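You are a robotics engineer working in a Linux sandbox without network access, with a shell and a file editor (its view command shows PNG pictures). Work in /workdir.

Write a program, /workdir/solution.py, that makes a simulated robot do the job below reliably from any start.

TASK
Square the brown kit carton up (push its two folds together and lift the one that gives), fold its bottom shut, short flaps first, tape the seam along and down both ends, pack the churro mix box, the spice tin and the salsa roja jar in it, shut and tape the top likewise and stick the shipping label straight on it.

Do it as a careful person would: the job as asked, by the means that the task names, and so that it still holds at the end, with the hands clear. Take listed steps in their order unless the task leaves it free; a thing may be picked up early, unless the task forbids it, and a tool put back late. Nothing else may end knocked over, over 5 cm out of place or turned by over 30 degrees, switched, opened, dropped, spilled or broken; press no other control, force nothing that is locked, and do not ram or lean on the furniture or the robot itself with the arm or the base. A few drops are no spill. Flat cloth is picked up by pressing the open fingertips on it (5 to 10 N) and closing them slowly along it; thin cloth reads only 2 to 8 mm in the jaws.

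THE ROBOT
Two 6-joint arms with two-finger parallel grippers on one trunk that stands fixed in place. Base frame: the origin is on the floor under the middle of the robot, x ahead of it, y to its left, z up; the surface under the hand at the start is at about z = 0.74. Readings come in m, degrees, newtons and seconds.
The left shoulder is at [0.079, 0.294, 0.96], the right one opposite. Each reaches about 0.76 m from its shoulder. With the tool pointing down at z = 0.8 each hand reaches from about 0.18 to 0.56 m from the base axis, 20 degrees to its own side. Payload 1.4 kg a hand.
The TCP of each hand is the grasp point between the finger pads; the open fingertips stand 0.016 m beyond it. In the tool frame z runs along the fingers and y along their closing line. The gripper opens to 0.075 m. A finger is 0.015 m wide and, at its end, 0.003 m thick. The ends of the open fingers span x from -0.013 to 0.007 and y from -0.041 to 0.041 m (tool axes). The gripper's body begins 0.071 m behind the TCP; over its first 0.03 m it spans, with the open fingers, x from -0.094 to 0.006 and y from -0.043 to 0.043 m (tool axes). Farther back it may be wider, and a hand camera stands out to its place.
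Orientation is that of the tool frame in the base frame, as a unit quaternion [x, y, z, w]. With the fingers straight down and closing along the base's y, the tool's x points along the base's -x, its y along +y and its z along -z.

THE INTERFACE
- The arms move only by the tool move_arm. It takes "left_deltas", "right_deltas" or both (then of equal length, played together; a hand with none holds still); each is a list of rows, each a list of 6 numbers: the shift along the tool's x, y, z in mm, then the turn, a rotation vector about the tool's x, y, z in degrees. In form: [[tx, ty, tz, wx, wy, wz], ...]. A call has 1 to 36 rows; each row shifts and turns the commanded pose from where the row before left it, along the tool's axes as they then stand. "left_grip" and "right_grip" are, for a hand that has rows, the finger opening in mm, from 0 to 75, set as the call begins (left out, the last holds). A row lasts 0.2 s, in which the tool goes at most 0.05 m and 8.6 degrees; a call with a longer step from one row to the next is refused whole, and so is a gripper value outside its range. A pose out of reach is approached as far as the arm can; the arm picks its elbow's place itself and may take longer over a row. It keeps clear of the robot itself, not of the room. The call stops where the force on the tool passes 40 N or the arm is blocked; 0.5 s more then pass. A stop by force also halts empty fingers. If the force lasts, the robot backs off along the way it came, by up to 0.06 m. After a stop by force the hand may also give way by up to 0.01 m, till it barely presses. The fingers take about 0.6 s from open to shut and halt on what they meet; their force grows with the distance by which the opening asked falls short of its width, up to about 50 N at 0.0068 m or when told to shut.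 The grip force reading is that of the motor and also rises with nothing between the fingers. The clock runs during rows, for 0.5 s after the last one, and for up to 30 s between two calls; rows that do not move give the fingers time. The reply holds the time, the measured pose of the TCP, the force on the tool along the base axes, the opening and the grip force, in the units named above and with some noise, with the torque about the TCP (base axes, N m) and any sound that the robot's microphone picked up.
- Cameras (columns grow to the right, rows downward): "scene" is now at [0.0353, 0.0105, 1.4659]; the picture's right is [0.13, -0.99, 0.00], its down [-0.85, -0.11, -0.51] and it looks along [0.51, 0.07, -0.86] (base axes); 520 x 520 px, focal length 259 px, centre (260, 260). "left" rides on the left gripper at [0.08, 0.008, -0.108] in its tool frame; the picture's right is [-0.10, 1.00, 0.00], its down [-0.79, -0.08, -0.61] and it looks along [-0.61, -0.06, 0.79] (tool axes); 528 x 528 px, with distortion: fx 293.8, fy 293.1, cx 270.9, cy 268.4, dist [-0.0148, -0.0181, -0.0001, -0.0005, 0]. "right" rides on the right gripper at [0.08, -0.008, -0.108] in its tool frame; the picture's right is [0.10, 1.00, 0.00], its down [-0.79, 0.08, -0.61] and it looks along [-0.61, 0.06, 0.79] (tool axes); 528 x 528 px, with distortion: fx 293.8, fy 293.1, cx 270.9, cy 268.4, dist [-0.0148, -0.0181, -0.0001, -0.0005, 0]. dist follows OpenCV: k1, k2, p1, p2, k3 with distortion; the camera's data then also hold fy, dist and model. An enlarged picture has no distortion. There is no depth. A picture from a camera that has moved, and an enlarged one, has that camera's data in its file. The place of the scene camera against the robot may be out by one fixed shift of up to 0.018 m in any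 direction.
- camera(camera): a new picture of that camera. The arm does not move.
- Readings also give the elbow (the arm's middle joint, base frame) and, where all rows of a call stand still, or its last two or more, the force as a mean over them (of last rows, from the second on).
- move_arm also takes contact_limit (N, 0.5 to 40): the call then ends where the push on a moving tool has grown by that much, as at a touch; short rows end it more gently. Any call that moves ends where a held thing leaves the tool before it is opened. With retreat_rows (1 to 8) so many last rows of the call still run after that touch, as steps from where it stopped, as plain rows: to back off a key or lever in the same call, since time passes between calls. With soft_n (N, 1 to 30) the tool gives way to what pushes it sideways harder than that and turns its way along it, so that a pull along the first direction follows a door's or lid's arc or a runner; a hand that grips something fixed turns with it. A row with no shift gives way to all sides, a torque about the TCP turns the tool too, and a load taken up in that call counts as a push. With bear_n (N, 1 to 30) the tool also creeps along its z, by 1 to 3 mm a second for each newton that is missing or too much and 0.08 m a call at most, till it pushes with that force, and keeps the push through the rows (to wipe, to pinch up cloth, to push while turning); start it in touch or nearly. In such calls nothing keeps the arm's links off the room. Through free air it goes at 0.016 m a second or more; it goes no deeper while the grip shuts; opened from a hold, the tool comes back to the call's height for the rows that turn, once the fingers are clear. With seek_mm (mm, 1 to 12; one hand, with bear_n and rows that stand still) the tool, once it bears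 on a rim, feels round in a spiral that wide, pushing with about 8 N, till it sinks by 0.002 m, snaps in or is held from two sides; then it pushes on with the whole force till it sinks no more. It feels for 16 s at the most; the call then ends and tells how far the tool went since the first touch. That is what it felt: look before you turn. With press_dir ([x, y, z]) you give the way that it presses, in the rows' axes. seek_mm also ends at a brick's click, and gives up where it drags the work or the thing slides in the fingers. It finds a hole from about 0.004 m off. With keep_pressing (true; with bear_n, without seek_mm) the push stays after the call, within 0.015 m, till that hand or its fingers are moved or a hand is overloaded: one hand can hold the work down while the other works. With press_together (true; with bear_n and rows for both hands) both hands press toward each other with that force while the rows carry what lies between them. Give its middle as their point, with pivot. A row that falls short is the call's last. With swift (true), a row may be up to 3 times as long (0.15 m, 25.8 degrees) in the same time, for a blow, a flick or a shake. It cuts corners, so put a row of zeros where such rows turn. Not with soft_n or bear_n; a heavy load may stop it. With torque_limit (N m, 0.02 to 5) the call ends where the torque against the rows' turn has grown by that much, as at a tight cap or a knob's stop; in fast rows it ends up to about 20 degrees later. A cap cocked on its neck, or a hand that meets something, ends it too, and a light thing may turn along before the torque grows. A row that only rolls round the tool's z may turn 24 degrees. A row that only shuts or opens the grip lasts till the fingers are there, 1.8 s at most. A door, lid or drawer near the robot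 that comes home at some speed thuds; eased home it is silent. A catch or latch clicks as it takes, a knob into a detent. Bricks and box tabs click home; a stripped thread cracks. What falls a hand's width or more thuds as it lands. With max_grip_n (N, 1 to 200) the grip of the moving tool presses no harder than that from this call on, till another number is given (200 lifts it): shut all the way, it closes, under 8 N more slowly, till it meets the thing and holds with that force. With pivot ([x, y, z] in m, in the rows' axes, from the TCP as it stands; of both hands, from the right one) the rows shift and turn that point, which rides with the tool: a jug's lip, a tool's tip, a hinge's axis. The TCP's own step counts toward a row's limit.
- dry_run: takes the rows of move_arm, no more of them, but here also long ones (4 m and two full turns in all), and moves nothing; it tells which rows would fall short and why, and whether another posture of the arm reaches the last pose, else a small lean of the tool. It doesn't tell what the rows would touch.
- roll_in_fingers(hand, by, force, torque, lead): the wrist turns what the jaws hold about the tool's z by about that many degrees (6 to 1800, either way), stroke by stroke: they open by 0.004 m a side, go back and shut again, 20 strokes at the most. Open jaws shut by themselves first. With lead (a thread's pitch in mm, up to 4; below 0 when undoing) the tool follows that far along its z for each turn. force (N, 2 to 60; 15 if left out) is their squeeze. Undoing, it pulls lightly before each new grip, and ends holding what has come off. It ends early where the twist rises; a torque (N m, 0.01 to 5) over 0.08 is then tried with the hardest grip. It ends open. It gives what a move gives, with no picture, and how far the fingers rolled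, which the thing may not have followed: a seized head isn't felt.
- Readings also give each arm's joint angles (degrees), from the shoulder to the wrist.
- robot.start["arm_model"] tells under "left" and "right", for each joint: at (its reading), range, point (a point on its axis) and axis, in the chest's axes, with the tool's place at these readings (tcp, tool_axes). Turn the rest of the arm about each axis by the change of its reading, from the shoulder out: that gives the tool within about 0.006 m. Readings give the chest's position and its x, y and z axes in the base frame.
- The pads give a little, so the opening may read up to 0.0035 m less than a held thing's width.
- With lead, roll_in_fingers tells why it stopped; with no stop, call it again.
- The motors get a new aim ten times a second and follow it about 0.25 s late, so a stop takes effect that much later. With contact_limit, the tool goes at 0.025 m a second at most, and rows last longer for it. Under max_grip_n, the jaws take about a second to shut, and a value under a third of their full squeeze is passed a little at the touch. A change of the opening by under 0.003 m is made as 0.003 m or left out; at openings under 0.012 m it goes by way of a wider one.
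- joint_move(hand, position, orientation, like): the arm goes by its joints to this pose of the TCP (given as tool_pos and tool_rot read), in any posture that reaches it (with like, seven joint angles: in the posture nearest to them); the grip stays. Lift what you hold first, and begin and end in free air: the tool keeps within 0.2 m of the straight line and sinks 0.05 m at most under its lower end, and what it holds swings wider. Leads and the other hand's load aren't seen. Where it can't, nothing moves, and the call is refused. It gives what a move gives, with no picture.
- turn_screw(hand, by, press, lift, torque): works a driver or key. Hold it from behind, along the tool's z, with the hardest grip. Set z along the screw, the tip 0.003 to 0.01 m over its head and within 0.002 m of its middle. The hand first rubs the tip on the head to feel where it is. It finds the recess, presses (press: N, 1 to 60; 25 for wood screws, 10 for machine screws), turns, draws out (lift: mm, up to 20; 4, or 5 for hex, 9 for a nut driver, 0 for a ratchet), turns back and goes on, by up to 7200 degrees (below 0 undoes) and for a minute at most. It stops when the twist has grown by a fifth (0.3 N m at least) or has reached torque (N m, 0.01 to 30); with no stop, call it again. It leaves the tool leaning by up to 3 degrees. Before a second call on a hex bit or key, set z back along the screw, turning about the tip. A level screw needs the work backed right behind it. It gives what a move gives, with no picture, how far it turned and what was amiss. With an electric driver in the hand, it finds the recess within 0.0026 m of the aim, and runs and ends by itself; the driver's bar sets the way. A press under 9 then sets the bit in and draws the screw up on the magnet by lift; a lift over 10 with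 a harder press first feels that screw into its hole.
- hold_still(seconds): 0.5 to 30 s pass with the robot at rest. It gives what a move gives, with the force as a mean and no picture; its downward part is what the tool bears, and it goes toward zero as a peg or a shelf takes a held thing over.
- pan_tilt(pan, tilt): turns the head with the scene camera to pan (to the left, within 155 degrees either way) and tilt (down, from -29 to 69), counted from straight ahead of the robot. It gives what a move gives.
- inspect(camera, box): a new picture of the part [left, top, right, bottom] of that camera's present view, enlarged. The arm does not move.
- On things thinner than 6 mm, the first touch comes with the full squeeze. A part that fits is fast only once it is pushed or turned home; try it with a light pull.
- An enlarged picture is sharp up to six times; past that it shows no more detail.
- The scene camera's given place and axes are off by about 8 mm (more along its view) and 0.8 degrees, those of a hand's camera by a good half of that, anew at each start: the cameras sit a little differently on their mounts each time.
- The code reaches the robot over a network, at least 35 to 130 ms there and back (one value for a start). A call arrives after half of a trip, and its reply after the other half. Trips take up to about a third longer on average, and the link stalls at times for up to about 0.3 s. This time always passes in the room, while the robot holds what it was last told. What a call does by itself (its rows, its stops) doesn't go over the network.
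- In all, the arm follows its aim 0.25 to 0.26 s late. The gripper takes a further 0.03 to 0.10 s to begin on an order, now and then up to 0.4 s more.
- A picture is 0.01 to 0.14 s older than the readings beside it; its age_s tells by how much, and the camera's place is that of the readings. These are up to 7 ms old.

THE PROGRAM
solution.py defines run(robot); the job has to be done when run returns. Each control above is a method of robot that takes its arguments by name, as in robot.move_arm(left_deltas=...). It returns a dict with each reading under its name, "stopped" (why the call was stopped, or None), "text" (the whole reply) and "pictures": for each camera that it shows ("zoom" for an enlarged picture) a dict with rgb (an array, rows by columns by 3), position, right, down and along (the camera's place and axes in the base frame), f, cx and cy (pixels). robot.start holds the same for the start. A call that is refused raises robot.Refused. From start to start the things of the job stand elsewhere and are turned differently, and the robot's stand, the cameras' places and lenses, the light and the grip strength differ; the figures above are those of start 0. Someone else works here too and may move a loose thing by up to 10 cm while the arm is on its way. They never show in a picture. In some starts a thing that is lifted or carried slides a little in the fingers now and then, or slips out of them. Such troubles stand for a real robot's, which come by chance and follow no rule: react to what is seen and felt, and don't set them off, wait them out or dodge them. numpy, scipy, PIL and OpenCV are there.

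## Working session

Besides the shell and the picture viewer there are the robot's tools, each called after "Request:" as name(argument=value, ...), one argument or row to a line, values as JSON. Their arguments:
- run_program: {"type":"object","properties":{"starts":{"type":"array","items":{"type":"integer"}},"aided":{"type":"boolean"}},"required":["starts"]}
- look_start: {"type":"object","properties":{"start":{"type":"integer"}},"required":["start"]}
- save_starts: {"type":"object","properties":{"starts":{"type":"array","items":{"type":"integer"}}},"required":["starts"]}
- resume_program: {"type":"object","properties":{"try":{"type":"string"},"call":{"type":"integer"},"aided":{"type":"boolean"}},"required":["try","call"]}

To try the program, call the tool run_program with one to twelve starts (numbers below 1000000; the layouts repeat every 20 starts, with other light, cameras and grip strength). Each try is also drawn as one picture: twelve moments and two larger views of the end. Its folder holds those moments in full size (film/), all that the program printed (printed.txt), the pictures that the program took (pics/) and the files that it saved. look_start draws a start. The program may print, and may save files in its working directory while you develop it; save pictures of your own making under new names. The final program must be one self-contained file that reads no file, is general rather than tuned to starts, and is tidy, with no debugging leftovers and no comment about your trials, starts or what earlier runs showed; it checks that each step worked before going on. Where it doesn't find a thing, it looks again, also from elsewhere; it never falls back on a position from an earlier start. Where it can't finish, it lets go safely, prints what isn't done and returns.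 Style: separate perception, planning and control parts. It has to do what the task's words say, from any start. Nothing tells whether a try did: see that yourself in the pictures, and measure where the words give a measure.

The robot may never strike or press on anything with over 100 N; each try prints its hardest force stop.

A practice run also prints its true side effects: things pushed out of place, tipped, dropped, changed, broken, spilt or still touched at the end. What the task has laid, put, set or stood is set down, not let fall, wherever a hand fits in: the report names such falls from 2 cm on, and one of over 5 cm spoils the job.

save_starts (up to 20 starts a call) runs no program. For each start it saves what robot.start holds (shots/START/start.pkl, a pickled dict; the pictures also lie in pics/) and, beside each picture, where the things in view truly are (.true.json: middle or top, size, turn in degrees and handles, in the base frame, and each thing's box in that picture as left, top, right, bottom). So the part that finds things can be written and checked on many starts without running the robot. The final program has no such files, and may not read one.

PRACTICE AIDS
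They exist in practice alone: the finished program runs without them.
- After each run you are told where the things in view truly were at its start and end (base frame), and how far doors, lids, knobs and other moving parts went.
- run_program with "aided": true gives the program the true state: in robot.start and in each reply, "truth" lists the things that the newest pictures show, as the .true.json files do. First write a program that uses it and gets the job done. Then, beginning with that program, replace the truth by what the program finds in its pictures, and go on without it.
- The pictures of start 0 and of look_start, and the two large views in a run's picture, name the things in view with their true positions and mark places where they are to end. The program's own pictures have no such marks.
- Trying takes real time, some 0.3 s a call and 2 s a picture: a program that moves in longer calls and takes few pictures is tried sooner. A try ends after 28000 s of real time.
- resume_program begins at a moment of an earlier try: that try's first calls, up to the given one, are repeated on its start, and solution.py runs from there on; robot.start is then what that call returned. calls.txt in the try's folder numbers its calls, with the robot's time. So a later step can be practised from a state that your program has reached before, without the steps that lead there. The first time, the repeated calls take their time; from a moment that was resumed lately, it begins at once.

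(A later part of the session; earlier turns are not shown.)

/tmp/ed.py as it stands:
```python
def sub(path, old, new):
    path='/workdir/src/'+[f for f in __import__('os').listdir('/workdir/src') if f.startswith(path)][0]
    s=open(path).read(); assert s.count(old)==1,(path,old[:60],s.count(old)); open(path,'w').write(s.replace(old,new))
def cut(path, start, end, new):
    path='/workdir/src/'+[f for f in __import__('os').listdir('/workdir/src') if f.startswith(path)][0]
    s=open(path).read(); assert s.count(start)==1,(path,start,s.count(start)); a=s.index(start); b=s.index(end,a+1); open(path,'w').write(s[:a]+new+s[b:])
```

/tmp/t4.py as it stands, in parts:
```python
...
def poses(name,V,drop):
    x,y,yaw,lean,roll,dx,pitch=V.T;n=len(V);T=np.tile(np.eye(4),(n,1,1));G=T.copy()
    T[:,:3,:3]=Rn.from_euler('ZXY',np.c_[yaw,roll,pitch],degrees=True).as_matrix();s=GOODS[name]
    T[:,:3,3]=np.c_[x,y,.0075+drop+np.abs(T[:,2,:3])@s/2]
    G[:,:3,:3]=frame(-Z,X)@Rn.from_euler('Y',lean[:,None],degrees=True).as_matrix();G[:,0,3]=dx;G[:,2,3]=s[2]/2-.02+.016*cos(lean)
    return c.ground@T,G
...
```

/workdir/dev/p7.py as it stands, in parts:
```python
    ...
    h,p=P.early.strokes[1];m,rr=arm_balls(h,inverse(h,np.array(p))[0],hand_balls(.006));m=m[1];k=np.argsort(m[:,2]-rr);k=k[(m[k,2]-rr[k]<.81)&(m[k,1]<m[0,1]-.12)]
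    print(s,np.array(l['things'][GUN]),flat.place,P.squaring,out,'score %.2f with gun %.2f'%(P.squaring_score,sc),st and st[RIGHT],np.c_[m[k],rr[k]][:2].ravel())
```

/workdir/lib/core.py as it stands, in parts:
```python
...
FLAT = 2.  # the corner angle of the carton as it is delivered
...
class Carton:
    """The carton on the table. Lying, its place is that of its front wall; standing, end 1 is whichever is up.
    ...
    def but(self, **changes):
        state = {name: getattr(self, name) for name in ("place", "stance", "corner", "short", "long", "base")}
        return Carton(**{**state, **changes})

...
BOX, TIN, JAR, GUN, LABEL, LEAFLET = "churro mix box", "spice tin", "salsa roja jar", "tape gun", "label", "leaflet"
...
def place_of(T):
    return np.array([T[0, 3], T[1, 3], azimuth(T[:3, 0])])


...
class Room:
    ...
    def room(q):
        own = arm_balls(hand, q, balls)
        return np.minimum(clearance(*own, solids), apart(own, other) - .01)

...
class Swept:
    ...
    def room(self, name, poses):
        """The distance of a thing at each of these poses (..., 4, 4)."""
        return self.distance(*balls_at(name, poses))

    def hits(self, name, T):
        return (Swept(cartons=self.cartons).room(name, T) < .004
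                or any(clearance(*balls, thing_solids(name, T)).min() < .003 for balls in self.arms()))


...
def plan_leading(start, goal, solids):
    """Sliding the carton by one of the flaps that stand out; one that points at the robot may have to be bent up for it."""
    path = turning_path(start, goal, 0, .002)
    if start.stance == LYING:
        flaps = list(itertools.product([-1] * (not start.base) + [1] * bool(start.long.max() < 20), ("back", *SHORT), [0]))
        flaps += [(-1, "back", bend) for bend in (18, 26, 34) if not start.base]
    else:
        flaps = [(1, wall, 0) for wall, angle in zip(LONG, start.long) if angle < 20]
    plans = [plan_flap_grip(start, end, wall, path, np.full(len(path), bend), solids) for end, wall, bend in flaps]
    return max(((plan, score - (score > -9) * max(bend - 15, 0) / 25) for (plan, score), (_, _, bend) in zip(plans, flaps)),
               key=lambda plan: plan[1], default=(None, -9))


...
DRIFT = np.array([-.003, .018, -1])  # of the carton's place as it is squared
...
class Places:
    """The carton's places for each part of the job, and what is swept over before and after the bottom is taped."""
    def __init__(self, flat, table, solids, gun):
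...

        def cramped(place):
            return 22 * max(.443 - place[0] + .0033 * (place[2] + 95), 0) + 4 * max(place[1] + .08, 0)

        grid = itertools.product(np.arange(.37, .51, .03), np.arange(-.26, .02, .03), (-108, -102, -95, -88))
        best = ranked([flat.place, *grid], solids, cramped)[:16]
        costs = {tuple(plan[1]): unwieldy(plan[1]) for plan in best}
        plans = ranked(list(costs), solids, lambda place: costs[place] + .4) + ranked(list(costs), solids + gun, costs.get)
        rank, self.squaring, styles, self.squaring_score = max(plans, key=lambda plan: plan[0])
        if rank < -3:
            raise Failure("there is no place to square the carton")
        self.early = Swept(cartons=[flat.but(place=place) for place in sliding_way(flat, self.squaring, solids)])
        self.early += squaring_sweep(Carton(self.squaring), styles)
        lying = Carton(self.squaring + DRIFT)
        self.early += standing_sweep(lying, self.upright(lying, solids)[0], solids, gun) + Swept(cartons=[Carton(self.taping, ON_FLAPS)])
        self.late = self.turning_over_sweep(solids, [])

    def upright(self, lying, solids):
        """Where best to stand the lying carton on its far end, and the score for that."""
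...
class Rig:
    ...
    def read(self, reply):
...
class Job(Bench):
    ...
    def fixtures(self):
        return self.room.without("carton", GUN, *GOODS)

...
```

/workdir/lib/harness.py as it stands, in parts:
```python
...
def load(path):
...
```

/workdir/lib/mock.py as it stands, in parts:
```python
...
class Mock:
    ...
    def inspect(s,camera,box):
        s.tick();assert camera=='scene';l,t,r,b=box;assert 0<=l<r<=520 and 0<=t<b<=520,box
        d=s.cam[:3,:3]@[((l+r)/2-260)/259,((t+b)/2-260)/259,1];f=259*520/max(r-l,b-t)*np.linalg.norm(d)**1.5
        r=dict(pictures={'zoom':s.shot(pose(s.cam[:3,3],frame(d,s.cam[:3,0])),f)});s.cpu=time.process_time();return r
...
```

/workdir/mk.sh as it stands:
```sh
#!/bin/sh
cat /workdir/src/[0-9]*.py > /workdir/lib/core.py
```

```bash
cd /workdir; cat src/20_things.py
```

```text
# ======================================================================================
# The things of the job
# ======================================================================================

TABLE = .74

# Carton frame: origin in the middle, x along the seam, y toward the top flaps, z toward the back wall.
LENGTH, BREADTH, BOARD, FLAP = .22, .15, .0037, .075
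LONG_HINGE, SHORT_HINGE = .0507, .047
END = LENGTH / 2 + BOARD
FLANK = BREADTH / 2 + BOARD
LID = LONG_HINGE + BOARD
WALLS = "front", "right", "back", "left"


def carton_panels(corner=90., folds=None):
    """Outer faces (n, 4, 3) of the four walls, then the flaps; folds maps (end, wall) to a flap's angle."""
    slant = BREADTH / 2 * np.array([cos(corner), 0, sin(corner)])
    posts = [-LENGTH / 2 * X - slant, LENGTH / 2 * X - slant, LENGTH / 2 * X + slant, -LENGTH / 2 * X + slant]
    walls, flaps = [], []
    for k, wall in enumerate(WALLS):
        along = unit(posts[(k + 1) % 4] - posts[k])
        out = np.cross(Y, along)
        a, b = posts[k], posts[(k + 1) % 4]
        hinge = (SHORT_HINGE if k % 2 else LONG_HINGE) * Y
        walls.append(np.array([a - hinge, b - hinge, b + hinge, a + hinge]) + BOARD * out)
        a, b = a + .0035 * along, b - .0035 * along
        for end in (-1, 1):
            angle = (folds or {}).get((end, wall), 0)
            reach = FLAP * (end * Y * cos(angle) - out * sin(angle))
            face = BOARD * (out * cos(angle) + end * Y * sin(angle))
            flaps.append(np.array([a, b, b + reach, a + reach]) + end * hinge + face)
    return np.array(walls + flaps)


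FLAT = 2.  # the corner angle of the carton as it is delivered
LYING, ON_FLAPS, ON_BOTTOM = "lying", "on its open flaps", "on its shut bottom"
SHORT, LONG = ("left", "right"), ("front", "back")


class Carton:
    """The carton on the table. Lying, its place is that of its front wall; standing, end 1 is whichever is up.

    short and long are the angles of the flaps at end 1, base is that of all flaps at the other end.
    """

    def __init__(self, place, stance=LYING, corner=90., short=0., long=0., base=0.):
        self.place, self.stance, self.corner = np.array(place, float), stance, corner
        self.short, self.long = np.broadcast_to(short, 2), np.broadcast_to(long, 2)
        self.base = 90. if stance == ON_BOTTOM else base
        self.loose = self.base < 45 and self.long.min() < 45
        self.ground = planar(*place, TABLE)  # x along the seam, to the robot's right
        if stance == LYING:
            self.T = self.ground @ pose(BOARD * Z + BREADTH / 2 * np.array([cos(corner), 0, sin(corner)]))
        else:
            self.T = self.ground @ pose((LID if stance == ON_BOTTOM else LONG_HINGE + FLAP) * Z, rot(X, 90))
        self.lid = planar(*place, self.T[2, 3] + LONG_HINGE)

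    def but(self, **changes):
        state = {name: getattr(self, name) for name in ("place", "stance", "corner", "short", "long", "base")}
        return Carton(**{**state, **changes})

    def faces(self):
        folds = {(1, wall): angle for wall, angle in zip(SHORT + LONG, (*self.short, *self.long))}
        folds.update({(-1, wall): self.base for wall in WALLS})
        return apply(self.T, carton_panels(self.corner, folds))

    def off(self, place):
        """How far it is from a place; a degree counts as two millimetres."""
        return np.linalg.norm((self.place - place) * [1, 1, .002])


def block(size, middle=(0, 0, 0)):
    """The faces of a box."""
    faces = [(0, 1, 3, 2), (4, 5, 7, 6), (0, 1, 5, 4), (2, 3, 7, 6), (0, 2, 6, 4), (1, 3, 7, 5)]
    return (CORNERS * size / 2 + middle)[np.array(faces)]


def drum(radius, height, middle=(0, 0, 0), sides=16):
    """An upright cylinder made of rectangles."""
    rim = np.array([radius * heading(360 * k / sides) for k in range(sides)]) + middle
    a, b, up = rim, np.roll(rim, -1, 0), height / 2 * Z
    lid = np.stack([a, b, np.roll(a, sides // 2, 0), np.roll(b, sides // 2, 0)], 1)[:sides // 2] + up
    return np.concatenate([np.stack([a - up, b - up, b + up, a + up], 1), lid])


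BOX, TIN, JAR, GUN, LABEL, LEAFLET = "churro mix box", "spice tin", "salsa roja jar", "tape gun", "label", "leaflet"
GOODS = {BOX: np.array([.105, .052, .038]), TIN: np.array([.08, .05, .032]), JAR: np.array([.054, .054, .041])}

# Gun frame: origin in the middle of the handle, x toward the roller, y toward the roll's side.
ROLLER, ROLLER_RADIUS = np.array([.235, -.035, 0]), .012
HANDLE, ROLL = np.array([.12, .022, .034]), np.array([.132, .026, 0])
HUB, HUB_RADIUS = ROLL + .025 * Z, .036  # the red disc in the roll

# Label frame: y along the long side; the end at -y overhangs the feeder.
LABEL_SIZE = np.array([.076, .114, 0])
FEEDER_SIZE, FEEDER_MIDDLE = np.array([.12, .118, .075]), np.array([0, .026, -.0375])

LEAFLET_SIZE, LEAFLET_LEAN = (.42, .3), 15

# What each thing looks like (faces in its own frame), and the height of that frame when it rests.
SHAPES = {
    BOX: (block(GOODS[BOX] - .0015), TABLE + .019),
    TIN: (block(GOODS[TIN] - [.002, .002, .005]), TABLE + .016),
    JAR: (drum(.0265, .037, .001 * Z), TABLE + .0205),
    GUN: (np.concatenate([block(np.array([.128, .021, .03]), .007 * X), drum(HUB_RADIUS, 0, HUB)[16:]]), TABLE + .029),
    LABEL: (block(LABEL_SIZE)[4:5], TABLE + .075),
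}


def resting(name, x, y, yaw):
    return planar(x, y, yaw, SHAPES[name][1])


def place_of(T):
    return np.array([T[0, 3], T[1, 3], azimuth(T[:3, 0])])


def gripped_width(name, closing=Y):
    return (HANDLE if name == GUN else GOODS[name])[np.abs(closing).argmax()] - .001


def symmetries(name):
    return np.array([planar(0, 0, yaw, 0) for yaw in range(0, 360, {JAR: 30, GUN: 360}.get(name, 180))])


# A lie is a thing's pose counted from its resting pose at the same place.
HULLS = {GUN: np.concatenate([block(HANDLE), drum(.055, .058, ROLL), block([.024, .024, .05], ROLLER)]).reshape(-1, 3),
         **{name: CORNERS * size / 2 for name, size in GOODS.items()}}
FLAT_LIE = np.eye(4)


def tipped(name, roll, pitch=0.):
    """The lie of a thing on the table that is rolled about its x, and pitched."""
    R = rot(Y, -pitch) @ rot(X, roll)
    return pose((TABLE - SHAPES[name][1] - (HULLS[name] @ R[2]).min()) * Z, R)


def fallen_lies(name):
    return [tipped(name, *angles) for angles in ([(180, 0), (-90, 21), (90, 7)] if name == GUN else [(90, 0)])]


def lie_of(name, T):
    return inv(resting(name, *place_of(T))) @ T


def quarters_rolled(T):
    return round(np.degrees(np.arctan2(T[2, 1], T[2, 2])) / 90)
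```

```bash
cd /workdir; cat > /tmp/e3.py <<'E'
exec(open('/tmp/ed.py').read())
sub('54','for bend in (18, 26, 34) if not start.base]','for bend in (18, 26, 34) if start.loose]')
E
python /tmp/e3.py; ./mk.sh; cat > /tmp/pl.py <<'E'
import sys;sys.path.insert(0,'/workdir/lib')
from harness import *
import core,time,glob
for l in map(int,sys.argv[1:]):
    f=sorted(sum([glob.glob(f'runs/*_start{s}/ck_0.pkl') for s in (l,l+20,l+40)],[]))[-1]
    job,_,_=pickle.load(open(f,'rb'))
    old=pickle.load(open(f.replace('ck_0','ck_1'),'rb'))[0].places.squaring if glob.glob(f.replace('ck_0','ck_1')) else None
    t=time.time();P=Places(job.carton.but(corner=FLAT), job.table, job.fixtures(), job.room.solids[GUN])
    ups=[P.upright(Carton(P.squaring+DRIFT+d),job.fixtures())[1] for d in (0,[-.012,0,4])]
    print(l,'flat',job.carton.place.round(2),'old',old,'new',P.squaring.round(2),'score %.2f'%P.squaring_score,'up',np.round(ups,2),'gun hit',P.early.hits(GUN,job.poses[GUN]),'%.0fs'%(time.time()-t),flush=True)
E
export OMP_NUM_THREADS=1; (python /tmp/pl.py 0 1 2 3 4 5 6 7 8 9 > /tmp/pl_a.txt 2>&1 &  python /tmp/pl.py 10 11 12 13 14 15 16 17 18 19 > /tmp/pl_b.txt 2>&1; wait); cat /tmp/pl_a.txt /tmp/pl_b.txt
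```

```text
0 flat [  0.38  -0.08 -74.12] old [   0.43   -0.11 -102.  ] new [   0.43   -0.17 -108.  ] score 1.78 up [0.56 0.34] gun hit True 38s
1 flat [  0.49  -0.14 -88.15] old [  0.46  -0.11 -88.  ] new [  0.46  -0.14 -95.  ] score 1.64 up [0.56 0.42] gun hit False 39s
2 flat [  0.49  -0.18 -89.47] old None new [   0.43   -0.11 -102.  ] score 1.78 up [0.56 0.16] gun hit False 33s
3 flat [  0.38  -0.15 -61.95] old [  0.37  -0.11 -88.  ] new [  0.37  -0.11 -95.  ] score 1.66 up [-9. -9.] gun hit False 37s
4 flat [  0.33  -0.08 -73.43] old [   0.43   -0.17 -108.  ] new [   0.43   -0.17 -108.  ] score 1.93 up [0.56 0.34] gun hit True 32s
5 flat [  0.51  -0.22 -64.82] old [   0.49   -0.11 -102.  ] new [   0.49   -0.11 -102.  ] score 1.93 up [0.42 0.42] gun hit False 17s
6 flat [  0.5   -0.16 -98.07] old [  0.49  -0.11 -95.  ] new [  0.49  -0.11 -95.  ] score 1.81 up [0.42 0.42] gun hit False 17s
7 flat [  0.43  -0.08 -71.82] old None new [  0.46  -0.14 -95.  ] score 1.79 up [0.56 0.42] gun hit True 27s
8 flat [  0.51  -0.25 -90.95] old [   0.4   -0.2 -108. ] new [   0.4   -0.2 -108. ] score 1.66 up [-0.4 -9. ] gun hit False 25s
9 flat [  0.49  -0.2  -73.24] old [   0.43   -0.11 -108.  ] new [   0.43   -0.11 -108.  ] score 1.78 up [0.56 0.34] gun hit False 29s
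10 flat [  0.31  -0.1  -78.04] old [   0.46   -0.23 -108.  ] new [   0.46   -0.23 -108.  ] score 1.66 up [0.52 0.48] gun hit True 45s
11 flat [   0.51   -0.2  -106.82] old [   0.43   -0.11 -108.  ] new [   0.43   -0.11 -108.  ] score 1.93 up [0.56 0.34] gun hit False 33s
12 flat [   0.53   -0.24 -100.95] old [   0.46   -0.23 -108.  ] new [   0.46   -0.23 -108.  ] score 1.53 up [0.52 0.48] gun hit True 46s
13 flat [  0.42  -0.07 -80.01] old [  0.43  -0.05 -95.  ] new [   0.43   -0.17 -108.  ] score 1.93 up [0.56 0.34] gun hit True 31s
14 flat [   0.49   -0.21 -101.95] old [   0.43   -0.11 -102.  ] new [   0.43   -0.11 -102.  ] score 1.93 up [0.56 0.16] gun hit False 40s
15 flat [  0.51  -0.09 -77.91] old [   0.43   -0.11 -108.  ] new [   0.43   -0.11 -108.  ] score 1.92 up [0.56 0.34] gun hit False 34s
16 flat [  0.52  -0.08 -93.24] old [  0.46  -0.05 -95.  ] new [  0.46  -0.05 -95.  ] score 1.93 up [0.26 0.39] gun hit False 30s
17 flat [  0.5   -0.03 -90.78] old None new [  0.46  -0.05 -95.  ] score 1.78 up [0.56 0.56] gun hit True 35s
18 flat [  0.52  -0.24 -89.46] old [   0.43   -0.11 -102.  ] new [   0.43   -0.11 -102.  ] score 1.93 up [0.56 0.16] gun hit False 28s
19 flat [  0.43  -0.09 -79.57] old [   0.43   -0.17 -108.  ] new [   0.43   -0.17 -108.  ] score 1.84 up [0.56 0.34] gun hit True 28s
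```

```bash
cd /workdir; sed -n '/DONE 4/,$p' runs/063_start38/log.txt | cut -c1-200 | grep -v "^  " | head -70; cat src/56_packing.py
```

```text
[374 706s] DONE 4 turning it over
[376 709s]  see lead/expect_carton 0.71 on its sh [412 -160 -75] c88 [0 0 0 0] err [6 -7 -1] c87 [-1 0 1 1]
[382 717s]  see shift/lead 0.71 on its sh [414 -34 -90] c88 [0 0 0 0] err [6 -7 -1] c87 [-1 -0 1 1]
[386 724s]  confirm churr True [366 208 -120] [9 -3 -1]
[387]  text: stops so far: 1, the hardest at 40 N
[387 726s] FAIL take/stroke/drive/halt stopped in row 5 (left hand): the force on the tool passed its limit at 40 N (the readings are from after the 
[390]  text: stops so far: 1, the hardest at 40 N
[393 730s]  see whole/recover 0.78 on its sh [414 -35 -90] c88 [0 0 0 0] err [6 -8 -1] c87 [-1 -0 1 1]
[395 735s]  confirm churr True [367 205 -120] [10 -6 -1]
[399 740s]  see whole/pack 0.77 on its sh [414 -35 -90] c88 [0 0 0 0] err [6 -8 -1] c87 [-1 -0 1 1]
[401 744s]  see pack/expect_carton 0.72 on its sh [415 -35 -90] c88 [0 0 0 0] err [7 -8 -1] c87 [-1 -0 1 1]
[407 754s] DONE 5 packing the churro mix box
[410 759s]  confirm spice True [441 187 -59] [8 -3 -2]
[414 764s]  see whole/pack 0.75 on its sh [415 -35 -90] c87 [0 0 0 0] err [7 -8 -1] c87 [-1 -0 1 -1]
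[416 769s]  see pack/expect_carton 0.74 on its sh [414 -35 -89] c87 [0 0 0 0] err [6 -7 -0] c87 [-1 -0 1 -1]
[421 777s] DONE 6 packing the spice tin
[424 782s]  confirm salsa True [486 258 -7] [12 -7 -0]
[428 787s]  see whole/pack 0.52 on its sh [414 -35 -90] c88 [0 0 0 0] err [6 -8 -1] c87 [-1 -0 1 -1]
[429 791s] FAIL pack/travel/drive/halt stopped in row 5 (left hand): the held thing left the tool; the commanded pose is now the measured one
[433 796s]  see whole/recover 0.61 on its sh [414 -34 -90] c87 [0 0 0 0] err [6 -7 -1] c87 [-1 -0 1 -1]
[439 802s]  confirm salsa found [490 254 -87] [7 -8 0]
[441 808s]  confirm salsa True [493 255 -83] [10 -7 0]
[445 813s]  see whole/pack 0.60 on its sh [414 -34 -90] c87 [0 0 0 0] err [6 -7 -1] c87 [-1 -0 1 -1]
[447 820s]  see pack/expect_carton 0.64 on its sh [415 -33 -89] c88 [0 0 0 0] err [7 -6 0] c87 [-1 -0 1 -1]
[453 830s] DONE 7 packing the salsa roja jar
[456 844s]  see lead/expect_carton 0.61 on its sh [410 -33 -90] c86 [0 0 0 0] err [5 -7 0] c87 [-1 -0 1 -1]
[462 852s]  see shift/lead 0.38 on its sh [408 -98 -70] c87 [0 0 0 0] err [6 -6 -1] c87 [-1 -0 1 -1]
[464 856s]  see shift/lead 0.56 on its sh [407 -98 -70] c87 [0 0 0 0] err [6 -7 -1] c87 [-1 -0 1 -1]
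[466 859s]  see crease/expect_carton 0.30 on its sh [407 -98 -70] c86 [0 0 0 0] err [6 -6 -1] c87 [-1 -0 1 -1]
[473 871s]  see fold_short_flaps/crease 0.76 on its sh [407 -110 -73] c87 [27 0 0 0] err [6 -6 -0] c87 [-1 -0 1 27]
[475 875s]  see crease/expect_carton 0.66 on its sh [406 -111 -73] c87 [27 0 0 0] err [6 -6 -0] c87 [-1 -0 1 27]
[482 887s]  see fold_short_flaps/crease 0.60 on its sh [414 -117 -75] c87 [27 27 0 0] err [6 -7 0] c87 [-1 27 1 27]
[485 892s]  see overbend_short_flaps/expect_carton 0.22 on its sh [413 -116 -75] c88 [27 27 0 0] err [6 -6 -0] c87 [-1 27 1 27]
[493 910s] FAIL whole/seal/fold_short_flaps/overbend_short_flaps the short flaps do not give
[496 914s]  see whole/recover 0.54 on its sh [416 -115 -76] c87 [60 60 0 0] err [5 -6 -0] c88 [-1 62 0 92]
[498 917s]  see overbend_short_flaps/expect_carton 0.34 on its sh [412 -113 -78] c87 [60 60 0 0] err [1 -5 -2] c88 [-1 62 0 92]
[506 936s] FAIL whole/seal/fold_short_flaps/overbend_short_flaps the short flaps do not give
[509 939s]  see whole/recover 0.56 on its sh [418 -113 -78] c87 [60 60 0 0] err [5 -7 -0] c88 [-1 62 0 92]
[511 943s]  see overbend_short_flaps/expect_carton 0.20 on its sh [416 -110 -78] c87 [60 60 0 0] err [3 -4 -0] c88 [-1 62 0 92]
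[519 961s] FAIL whole/seal/fold_short_flaps/overbend_short_flaps the short flaps do not give
[522 965s]  see whole/recover 0.52 on its sh [419 -111 -80] c87 [60 60 0 0] err [3 -6 -1] c88 [-5 74 0 92]
[524 968s]  see overbend_short_flaps/expect_carton 0.28 on its sh [415 -109 -82] c87 [60 60 0 0] err [-1 -5 -3] c88 [-5 74 0 92]
[533 987s]  see fold_short_flaps/overbend_short_flaps 0.37 on its sh [417 -111 -81] c86 [90 90 0 0] err [2 -7 -2] c88 [-5 85 0 92]
[535 990s]  see fold_short_flaps/overbend_short_flaps 0.54 on its sh [419 -111 -80] c87 [90 90 0 0] err [4 -7 -1] c88 [-5 85 0 92]
[538 995s]  see lead/expect_carton 0.53 on its sh [419 -111 -80] c86 [90 90 0 0] err [4 -7 -1] c88 [-5 85 0 92]
[544 1002s]  see shift/lead 0.52 on its sh [456 -135 -87] c87 [90 90 0 0] err [4 -7 -1] c88 [-5 85 1 92]
[547 1008s]  see shut_long_flaps/expect_carton 0.56 on its sh [491 -132 -88] c87 [90 90 0 0] err [4 -7 -0] c88 [-6 85 1 92]
[547 1008s] FAIL whole/seal/shut_long_flaps/expect_carton the carton is not where it was
[552 1015s]  see whole/recover 0.57 on its sh [492 -132 -88] c87 [90 90 0 0] err [5 -7 -0] c88 [-5 85 1 92]
[555 1020s]  see lead/expect_carton 0.55 on its sh [491 -132 -89] c87 [90 90 0 0] err [4 -7 -1] c88 [-5 85 1 92]
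[561 1027s]  see shift/lead 0.58 on its sh [458 -139 -88] c87 [90 90 0 0] err [4 -6 -1] c88 [-5 85 1 92]
[564 1034s]  see shut_long_flaps/expect_carton 0.63 on its sh [460 -140 -87] c88 [90 90 0 0] err [5 -7 -0] c88 [-5 85 1 92]
[596 1071s]  see seal/measure_for_taping 0.21 on its sh [446 -143 -90] c88 [90 90 90 90] err [4 -5 -1] c88 [90 90 90 92]
[598 1074s]  see seal/measure_for_taping 0.24 on its sh [446 -144 -90] c88 [90 90 90 90] err [4 -5 -1] c88 [90 90 90 92]
[601 1078s]  see seal/measure_for_taping 0.50 on its sh [440 -136 -90] c88 [90 90 90 90] err [-2 2 -1] c88 [90 90 90 92]
[603 1080s]  see seal/measure_for_taping 0.54 on its sh [440 -137 -90] c88 [90 90 90 90] err [-2 1 -1] c88 [90 90 90 92]
[605 1084s]  confirm tape  True [363 -704 31] [-9 -8 -1]
[610 1093s] sight [] 0  at [97 9 57] true [103 7 44] box[2 -1 1] F [0 -4 0] e [-0 6 4]
[612 1095s] bear [-98 100 2] -12 RIP at [104 11 16] true [103 11 16] box[2 -1 1] F [-0 0 -4] e [6 9 -8]
[614]  text: heard: snap
[615 1100s] bear [-185 112 2] -1  at [126 1 -44] true [129 1 -47] box[2 -1 1] F [-4 3 -3] e [4 8 -8]
[617 1102s] bear [-185 112] 3 RIP at [125 0 -46] true [129 0 -46] box[2 -1 1] F [-6 0 -0] e [6 8 -8]
[618 1103s] bear [-145 112 6] 0 RIP at [126 -1 -8] true [130 -4 -11] box[2 -1 1] F [-7 2 -1] e [7 8 -8]
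[620 1106s] bear [-98 100 2] -1 RIP at [100 -0 16] true [98 -2 15] box[2 -1 1] F [-1 2 -4] e [8 8 -8]
[622 1109s] bear [-98 100] 2  at [100 -2 16] true [98 -3 15] box[2 -1 1] F [-1 2 -8] e [8 8 -7]
[623 1110s] bear [-60 95 6] 1 RIP at [69 1 16] true [69 -0 15] box[2 -1 1] F [-1 0 -7] e [8 8 -6]
[624 1111s] bear [-20 92 6] 0 RIP at [19 -2 16] true [22 -1 15] box[2 -1 1] F [-1 2 -8] e [8 8 -5]
[627 1118s] bear [18 68 6] 5 RIP at [-23 -1 15] true [-21 6 15] box[2 -1 1] F [-1 -0 -5] e [10 9 0]
[628 1120s] bear [55 40 6] 6 RIP at [-53 -2 15] true [-54 7 14] box[2 -1 1] F [-1 0 -5] e [13 9 9]
[629 1123s] bear [92 6 6] 2 RIP at [-89 -0 16] true [-99 14 10] box[2 -1 1] F [-1 -0 -6] e [12 9 18]


# ======================================================================================
# Planning: packing and labelling
# ======================================================================================

FLOOR = 2 * BOARD + .004  # the height at which goods are let go

# The least and the most x, y, yaw, roll and pitch at which each of the goods is let go, in the carton's plan.
# Only the tin is low enough to lie where the short flaps swing down.
SLOTS = {BOX: ((0, -.042, 178, 0, -4), (0, -.032, 182, 22, 6)),
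         TIN: ((.058, .03, 170, -22, -4), (.062, .04, 188, 0, 9)),
         JAR: ((-.018, .026, 150, -22, -6), (-.013, .04, 210, 0, 9))}


def improve(score, values, low, high, rounds=5, count=30):
    """A random search from each row of values on; gives the best values and their scores."""
    random = np.random.default_rng(0)
    for k in range(rounds):
        steps = random.normal(0, .4 * .6 ** k, (len(values), count, len(low))) * np.subtract(high, low)
        steps[:, 0] = 0
        trials = np.clip(values[:, None] + steps, low, high)
        scores = score(trials)
        values = trials[np.arange(len(values)), scores.argmax(1)]
    return values, scores.max(1)


def in_carton(carton, name, values, height):
    """Poses of one of the goods for values (..., 5) as in SLOTS, with its lowest edge at the height."""
    T = np.zeros(values.shape[:-1] + (4, 4))
    T[..., :3, :3] = Rotation.from_euler("ZXY", values[..., 2:].reshape(-1, 3), degrees=True).as_matrix().reshape(T[..., :3, :3].shape)
    T[..., :2, 3], T[..., 2, 3], T[..., 3, 3] = values[..., :2], height + np.abs(T[..., 2, :3]) @ GOODS[name] / 2, 1
    return carton.ground @ T


def resting_in(name, T):
    """Where in the carton's plan a thing comes to lie that is let go at the pose T."""
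    return planar(T[0, 3], T[1, 3] - .025 * T[1, 2], azimuth(T[:3, 0]), 2 * BOARD + GOODS[name][2] / 2)


def packing_room(carton, name, poses, grips, beside):
    """How much room the left hand and the thing have; touching other goods matters less than touching the carton."""
    faces = carton.faces()
    boards = sheets(np.concatenate([faces[:4], faces[5::2]]))
    q, margin = inverse(LEFT, poses @ grips)
    hand = arm_balls(LEFT, q, hand_balls(gripped_width(name) + .008))
    outline = np.unique(SHAPES[name][0].reshape(-1, 3).round(4), axis=0)
    thing = outline @ np.swapaxes(poses[..., :3, :3], -1, -2) + poses[..., None, :3, 3]
    soft = np.minimum(clearance(thing, 0, boards + beside), clearance(*hand, beside))
    return np.minimum(np.minimum(clearance(*hand, boards), soft + .005), (margin - 4) / 300)


def plan_packing_grasps(carton, name, beside):
    """The best grasps on one of the goods, and the room that each leaves in the carton."""
    reach = (GOODS[name][0] - GOODS[name][1]) / 2 * .95
    grips = np.array([pose([x, 0, GOODS[name][2] / 2 - .02 + .016 * cos(lean)], frame(-Z, X) @ rot(Y, lean))
                      for lean in range(-45, 10, 9) for x in sorted({-reach, 0, reach})])
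    low, high = SLOTS[name]
    rooms = improve(lambda v: packing_room(carton, name, in_carton(carton, name, v, FLOOR), grips[:, None], beside),
                    np.tile(np.mean(SLOTS[name], 0), (len(grips), 1)), low, high)[1]
    best = [k for k in np.argsort(-rooms)[:3 if name == JAR else 6] if rooms[k] > min(.004, rooms.max() - .002)]
    return grips[best], rooms[best]


def roominess(carton):
    return min(.006, *(plan_packing_grasps(carton, name, [])[1][0] for name in (BOX, JAR)))


def packing_picks(name, poses, grips, rooms, solids):
    """Scores (poses, symmetries, grips) for picking one of the goods up with each packing grasp."""
    turned = symmetries(name)[:, None] @ grips
    picks = handling(LEFT, poses, turned.reshape(-1, 4, 4), solids).reshape(len(poses), len(turned), -1)
    return graded(np.minimum(picks, .4), -100 * rooms)


def plan_packing_way(carton, name, grip, beside):
    """Tool poses from the carton's floor up to above its flaps."""
    low, high = np.array(SLOTS[name])
    values, way = np.mean(SLOTS[name], 0)[None], []
    for rise, play in ((0, 0), (.022, 1), (.05, 1), (.08, 1), (.115, 1), (.15, .5), (.19, 0)):
        def score(trials):
            room = packing_room(carton, name, in_carton(carton, name, trials, FLOOR + rise), grip, beside)
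            return np.minimum(room, .025) - np.abs(trials - values[:, None]) @ [.02, .02, 2e-5, 2e-5, 2e-5]

        values = improve(score, values, low, high, count=50)[0]
        way.append(in_carton(carton, name, values[0], FLOOR + rise) @ grip)
        low, high = values[0] + play * np.outer([-1, 1], [.012, .014, 6, 9, 4])
    return np.array(way)


PINCH, PINCH_GAP, DROOP = np.array([0, -.041, 0]), .032, .003  # where the fingertips meet on the label's overhang
TAPPING = 7.


def plan_label(label, carton, solids):
    """The left hand's pinch, the label's pose in it and on the carton, the way to lay it and the right hand's taps on it."""
    boards = sheets(carton.faces())
    styles = np.array(list(itertools.product(range(-60, 61, 15), (-1, 1), (0, 10, 20, 30))))
    flat = np.array([placed(rot(Z, yaw) @ frame(Y, side * X), fingertip(), PINCH + .02 * sin(yaw) * X) for yaw, side, _ in styles])
    pinches = flat @ np.array([about(fingertip(), X, -side * pitch) for _, side, pitch in styles])
    strokes = label @ np.stack([pinches @ pose(-.045 * Z), pinches, pose(.07 * Z) @ pinches], 1)
    merits = np.minimum(*(merit(LEFT, strokes, hand_balls(PINCH_GAP), *obstacles) for obstacles in ((solids, .005), (boards, .03))))
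    picks = graded(merits, np.abs(styles) @ [.004, 0, .012])
    best = -9, None
    for side, tilt in itertools.product((-1, 1), (28, 35, 42)):
        spot = carton.lid @ planar(0, side * (FLANK - LABEL_SIZE[0] / 2 - .006), -90, BOARD)
        arc = [spot @ pose([0, ahead, up]) @ about(PINCH, X, -tilt) for ahead, up in ((.025, .11), (.025, .07), (.009, .04), (0, .011))]
        layings = np.array(arc) @ flat[:, None]
        scores = graded(np.minimum(merit(LEFT, layings, hand_balls(.008), solids + boards, .004), picks + 1), tilt / 100 - picks)
        k = scores.argmax()
        if scores[k] > best[0]:
            best = scores[k], (pinches[k], inv(flat[k]), spot, layings[k])
    if best[1] is None:
        return None, -9
    spot, laying = best[1][2:]
    styles = np.array(list(itertools.product((0, 15, 30, 45), (-1, 1))))
    axes = np.array([carton.lid[:3, :3] @ rot(Y, lean) @ frame(-Z, side * X) for lean, side in styles])
    taps = at_tips(axes[:, None], apply(spot, [(0, y, 0) for y in np.linspace(.046, -.046, 5)]))
    merits = touching(RIGHT, approached(taps, .03 * Z), [boards], solids, .056)
    room = apart(arm_balls(RIGHT, inverse(RIGHT, taps[:, 0])[0], hand_balls(.04)), arm_balls(LEFT, inverse(LEFT, laying[-1])[0], hand_balls(0)))
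    taps, score = pick(taps, np.minimum(merits, room / .03 - .3), styles[:, 0] / 150)
    return (*best[1], taps), min(best[0], score)
```

```bash
cd /workdir; cat > /tmp/d23b.py <<'E'
import sys;sys.path.insert(0,'/workdir/lib')
from harness import *
import core,time,inspect,textwrap,glob
src=inspect.getsource(core.Places).replace("        rank, self.squaring,","""        for p in sorted(plans,key=lambda p:-p[0])[:14]: print('  ',p[1].round(2),'rank %.2f score %.2f unw %.2f cramped %.2f'%(p[0],p[3],costs[tuple(p[1])],cramped(p[1])))
        print([tuple(p[1].round(2).tolist()) for p in best])
        rank, self.squaring,""")
g=dict(core.__dict__);exec(src,g)
for l in map(int,sys.argv[1:]):
    f=sorted(sum([glob.glob(f'runs/*_start{s}/ck_0.pkl') for s in (l,l+20,l+40)],[]))[-1]
    job,_,_=pickle.load(open(f,'rb'))
    print(l,job.carton.place,job.table,place_of(job.poses[LABEL]),place_of(job.poses[GUN]))
    t=time.time();P=g['Places'](job.carton.but(corner=FLAT), job.table, job.fixtures(), job.room.solids[GUN]);print(P.squaring,P.turning,P.packing,time.time()-t)
E
export OMP_NUM_THREADS=1; (python /tmp/d23b.py 3 8 > /tmp/a.txt & python /tmp/d23b.py 13 0 > /tmp/b.txt; wait); cat /tmp/a.txt /tmp/b.txt
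```

```text
3 [  0.375  -0.149 -61.955] (np.float64(0.20000000000000004), np.float64(0.3500000000000012), np.float64(-0.8899999999999999)) [  0.528   0.071 -70.705] [  0.352  -0.602 -13.676]
   [  0.37  -0.11 -95.  ] rank -0.06 score 1.66 unw 1.50 cramped 1.61
   [  0.4  -0.2 -95. ] rank -0.07 score 1.53 unw 0.97 cramped 0.95
   [  0.37  -0.11 -95.  ] rank -0.34 score 1.78 unw 1.50 cramped 1.61
   [  0.37  -0.17 -95.  ] rank -0.34 score 1.37 unw 1.50 cramped 1.61
   [   0.4    -0.23 -102.  ] rank -0.35 score 1.29 unw 0.97 cramped 0.44
   [   0.43   -0.26 -102.  ] rank -0.36 score 0.96 unw 0.60 cramped 0.00
   [  0.37  -0.17 -95.  ] rank -0.38 score 1.73 unw 1.50 cramped 1.61
   [   0.4    -0.26 -108.  ] rank -0.38 score 1.31 unw 0.97 cramped 0.00
   [   0.37   -0.17 -102.  ] rank -0.39 score 1.33 unw 1.50 cramped 1.10
   [   0.37   -0.2  -102.  ] rank -0.48 score 1.66 unw 1.50 cramped 1.10
   [   0.37   -0.23 -108.  ] rank -0.52 score 1.66 unw 1.50 cramped 0.66
   [   0.37   -0.26 -102.  ] rank -0.55 score 1.66 unw 1.50 cramped 1.10
   [  0.4   -0.14 -88.  ] rank -0.56 score 1.53 unw 1.50 cramped 1.45
   [  0.4   -0.17 -88.  ] rank -0.56 score 1.53 unw 1.50 cramped 1.45
[(0.4, -0.26, -108.0), (0.4, -0.26, -102.0), (0.37, -0.23, -108.0), (0.43, -0.26, -102.0), (0.4, -0.23, -102.0), (0.37, -0.26, -108.0), (0.4, -0.2, -95.0), (0.37, -0.2, -102.0), (0.37, -0.26, -102.0), (0.4, -0.23, -95.0), (0.37, -0.23, -102.0), (0.37, -0.17, -102.0), (0.37, -0.11, -95.0), (0.37, -0.17, -95.0), (0.4, -0.14, -88.0), (0.4, -0.17, -88.0)]
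[  0.37  -0.11 -95.  ] [  0.415  -0.19  -95.   ] [  0.37  -0.06 -90.  ] 35.40791940689087
8 [  0.511  -0.251 -90.949] (np.float64(0.2600000000000001), np.float64(0.245000000000001), np.float64(-0.955)) [  0.592  -0.054 -89.302] [ 0.368 -0.63   0.69 ]
   [   0.4   -0.2 -108. ] rank 0.42 score 1.66 unw 0.95 cramped 0.00
   [   0.4    -0.11 -108.  ] rank 0.24 score 1.57 unw 0.95 cramped 0.00
   [   0.4    -0.08 -108.  ] rank 0.19 score 1.55 unw 0.95 cramped 0.00
   [   0.4    -0.14 -108.  ] rank 0.17 score 1.46 unw 0.95 cramped 0.00
   [   0.43   -0.23 -102.  ] rank 0.11 score 1.31 unw 0.57 cramped 0.00
   [   0.43   -0.26 -102.  ] rank 0.08 score 1.31 unw 0.60 cramped 0.00
   [   0.4    -0.23 -108.  ] rank 0.03 score 1.66 unw 0.95 cramped 0.00
   [   0.4   -0.2 -102. ] rank 0.02 score 1.81 unw 1.50 cramped 0.44
   [   0.4   -0.2 -108. ] rank 0.02 score 1.66 unw 0.95 cramped 0.00
   [   0.4    -0.11 -102.  ] rank -0.02 score 1.85 unw 1.50 cramped 0.44
   [   0.4    -0.02 -108.  ] rank -0.06 score 1.93 unw 1.50 cramped 0.24
   [   0.4    -0.17 -108.  ] rank -0.07 score 1.20 unw 0.95 cramped 0.00
   [   0.4    -0.14 -102.  ] rank -0.09 score 1.75 unw 1.50 cramped 0.44
   [   0.4     0.01 -108.  ] rank -0.10 score 1.93 unw 1.50 cramped 0.36
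[(0.4, -0.23, -108.0), (0.4, -0.2, -108.0), (0.4, -0.26, -108.0), (0.4, -0.14, -108.0), (0.4, -0.02, -108.0), (0.4, -0.11, -108.0), (0.4, -0.08, -108.0), (0.4, -0.17, -108.0), (0.4, -0.05, -108.0), (0.4, -0.14, -102.0), (0.4, -0.2, -102.0), (0.43, -0.26, -102.0), (0.43, -0.23, -102.0), (0.4, -0.11, -102.0), (0.4, 0.01, -108.0), (0.4, -0.17, -102.0)]
[   0.4   -0.2 -108. ] [  0.445  -0.14  -88.   ] [  0.4    -0.035 -90.   ] 24.07353639602661
13 [  0.424  -0.066 -80.011] (np.float64(0.2550000000000001), np.float64(0.4400000000000013), np.float64(-0.7549999999999998)) [  0.62   0.16 -90.87] [ 0.405 -0.482 -6.275]
   [   0.43   -0.17 -108.  ] rank 1.67 score 1.93 unw -0.42 cramped 0.00
   [  0.46  -0.14 -95.  ] rank 1.62 score 1.79 unw -0.46 cramped 0.00
   [   0.46   -0.17 -108.  ] rank 1.59 score 1.78 unw -0.50 cramped 0.00
   [   0.43   -0.11 -108.  ] rank 1.59 score 1.78 unw -0.42 cramped 0.00
   [   0.43   -0.14 -108.  ] rank 1.56 score 1.78 unw -0.42 cramped 0.00
   [   0.43   -0.08 -102.  ] rank 1.54 score 1.78 unw -0.33 cramped 0.00
   [  0.43  -0.08 -95.  ] rank 1.53 score 1.93 unw -0.15 cramped 0.29
   [   0.43   -0.11 -102.  ] rank 1.52 score 1.78 unw -0.33 cramped 0.00
   [   0.43   -0.08 -108.  ] rank 1.46 score 1.78 unw -0.27 cramped 0.00
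   [   0.43   -0.14 -102.  ] rank 1.45 score 1.78 unw -0.30 cramped 0.00
   [   0.43   -0.17 -102.  ] rank 0.64 score 1.81 unw 0.50 cramped 0.00
   [   0.43   -0.2  -102.  ] rank 0.58 score 1.81 unw 0.52 cramped 0.00
   [   0.4    -0.08 -108.  ] rank 0.38 score 1.53 unw 0.95 cramped 0.00
   [   0.4    -0.14 -108.  ] rank 0.33 score 1.93 unw 0.95 cramped 0.00
[(0.4, -0.14, -108.0), (0.43, -0.17, -108.0), (0.4, -0.17, -108.0), (0.43, -0.08, -102.0), (0.43, -0.08, -108.0), (0.43, -0.11, -102.0), (0.4, -0.08, -108.0), (0.43, -0.11, -108.0), (0.4, -0.11, -108.0), (0.46, -0.14, -95.0), (0.43, -0.14, -102.0), (0.43, -0.14, -108.0), (0.43, -0.17, -102.0), (0.43, -0.2, -102.0), (0.46, -0.17, -108.0), (0.43, -0.08, -95.0)]
[   0.43   -0.17 -108.  ] [  0.445  -0.14  -88.   ] [  0.4    -0.035 -90.   ] 33.56682348251343
0 [  0.378  -0.081 -74.119] (np.float64(0.22000000000000006), np.float64(0.4900000000000013), np.float64(-0.7099999999999997)) [  0.589   0.168 -98.326] [ 0.342 -0.42  -0.525]
   [   0.43   -0.17 -108.  ] rank 1.51 score 1.78 unw -0.42 cramped 0.00
   [   0.43   -0.11 -102.  ] rank 1.49 score 1.78 unw -0.33 cramped 0.00
   [   0.46   -0.17 -102.  ] rank 1.46 score 1.66 unw -0.50 cramped 0.00
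   [  0.46  -0.17 -95.  ] rank 1.45 score 1.68 unw -0.46 cramped 0.00
   [  0.46  -0.14 -95.  ] rank 1.44 score 1.64 unw -0.46 cramped 0.00
   [   0.43   -0.14 -102.  ] rank 1.44 score 1.78 unw -0.30 cramped 0.00
   [   0.43   -0.2  -108.  ] rank 1.41 score 1.81 unw -0.32 cramped 0.00
   [  0.46  -0.2  -95.  ] rank 1.39 score 1.68 unw -0.44 cramped 0.00
   [   0.43   -0.23 -108.  ] rank 1.11 score 1.76 unw -0.11 cramped 0.00
   [   0.43   -0.17 -102.  ] rank 0.63 score 1.81 unw 0.50 cramped 0.00
   [   0.43   -0.2  -102.  ] rank 0.58 score 1.81 unw 0.52 cramped 0.00
   [   0.4    -0.17 -108.  ] rank 0.31 score 1.93 unw 0.95 cramped 0.00
   [   0.4    -0.11 -108.  ] rank 0.21 score 1.78 unw 0.95 cramped 0.00
   [   0.4    -0.14 -108.  ] rank 0.19 score 1.78 unw 0.95 cramped 0.00
[(0.4, -0.17, -108.0), (0.4, -0.11, -108.0), (0.43, -0.11, -102.0), (0.4, -0.14, -108.0), (0.43, -0.14, -102.0), (0.43, -0.17, -102.0), (0.4, -0.2, -108.0), (0.43, -0.2, -102.0), (0.43, -0.17, -108.0), (0.43, -0.2, -108.0), (0.4, -0.23, -108.0), (0.43, -0.23, -108.0), (0.46, -0.17, -95.0), (0.46, -0.14, -95.0), (0.46, -0.17, -102.0), (0.46, -0.2, -95.0)]
[   0.43   -0.17 -108.  ] [  0.445  -0.14  -88.   ] [  0.4    -0.035 -90.   ] 29.1287043094635
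```

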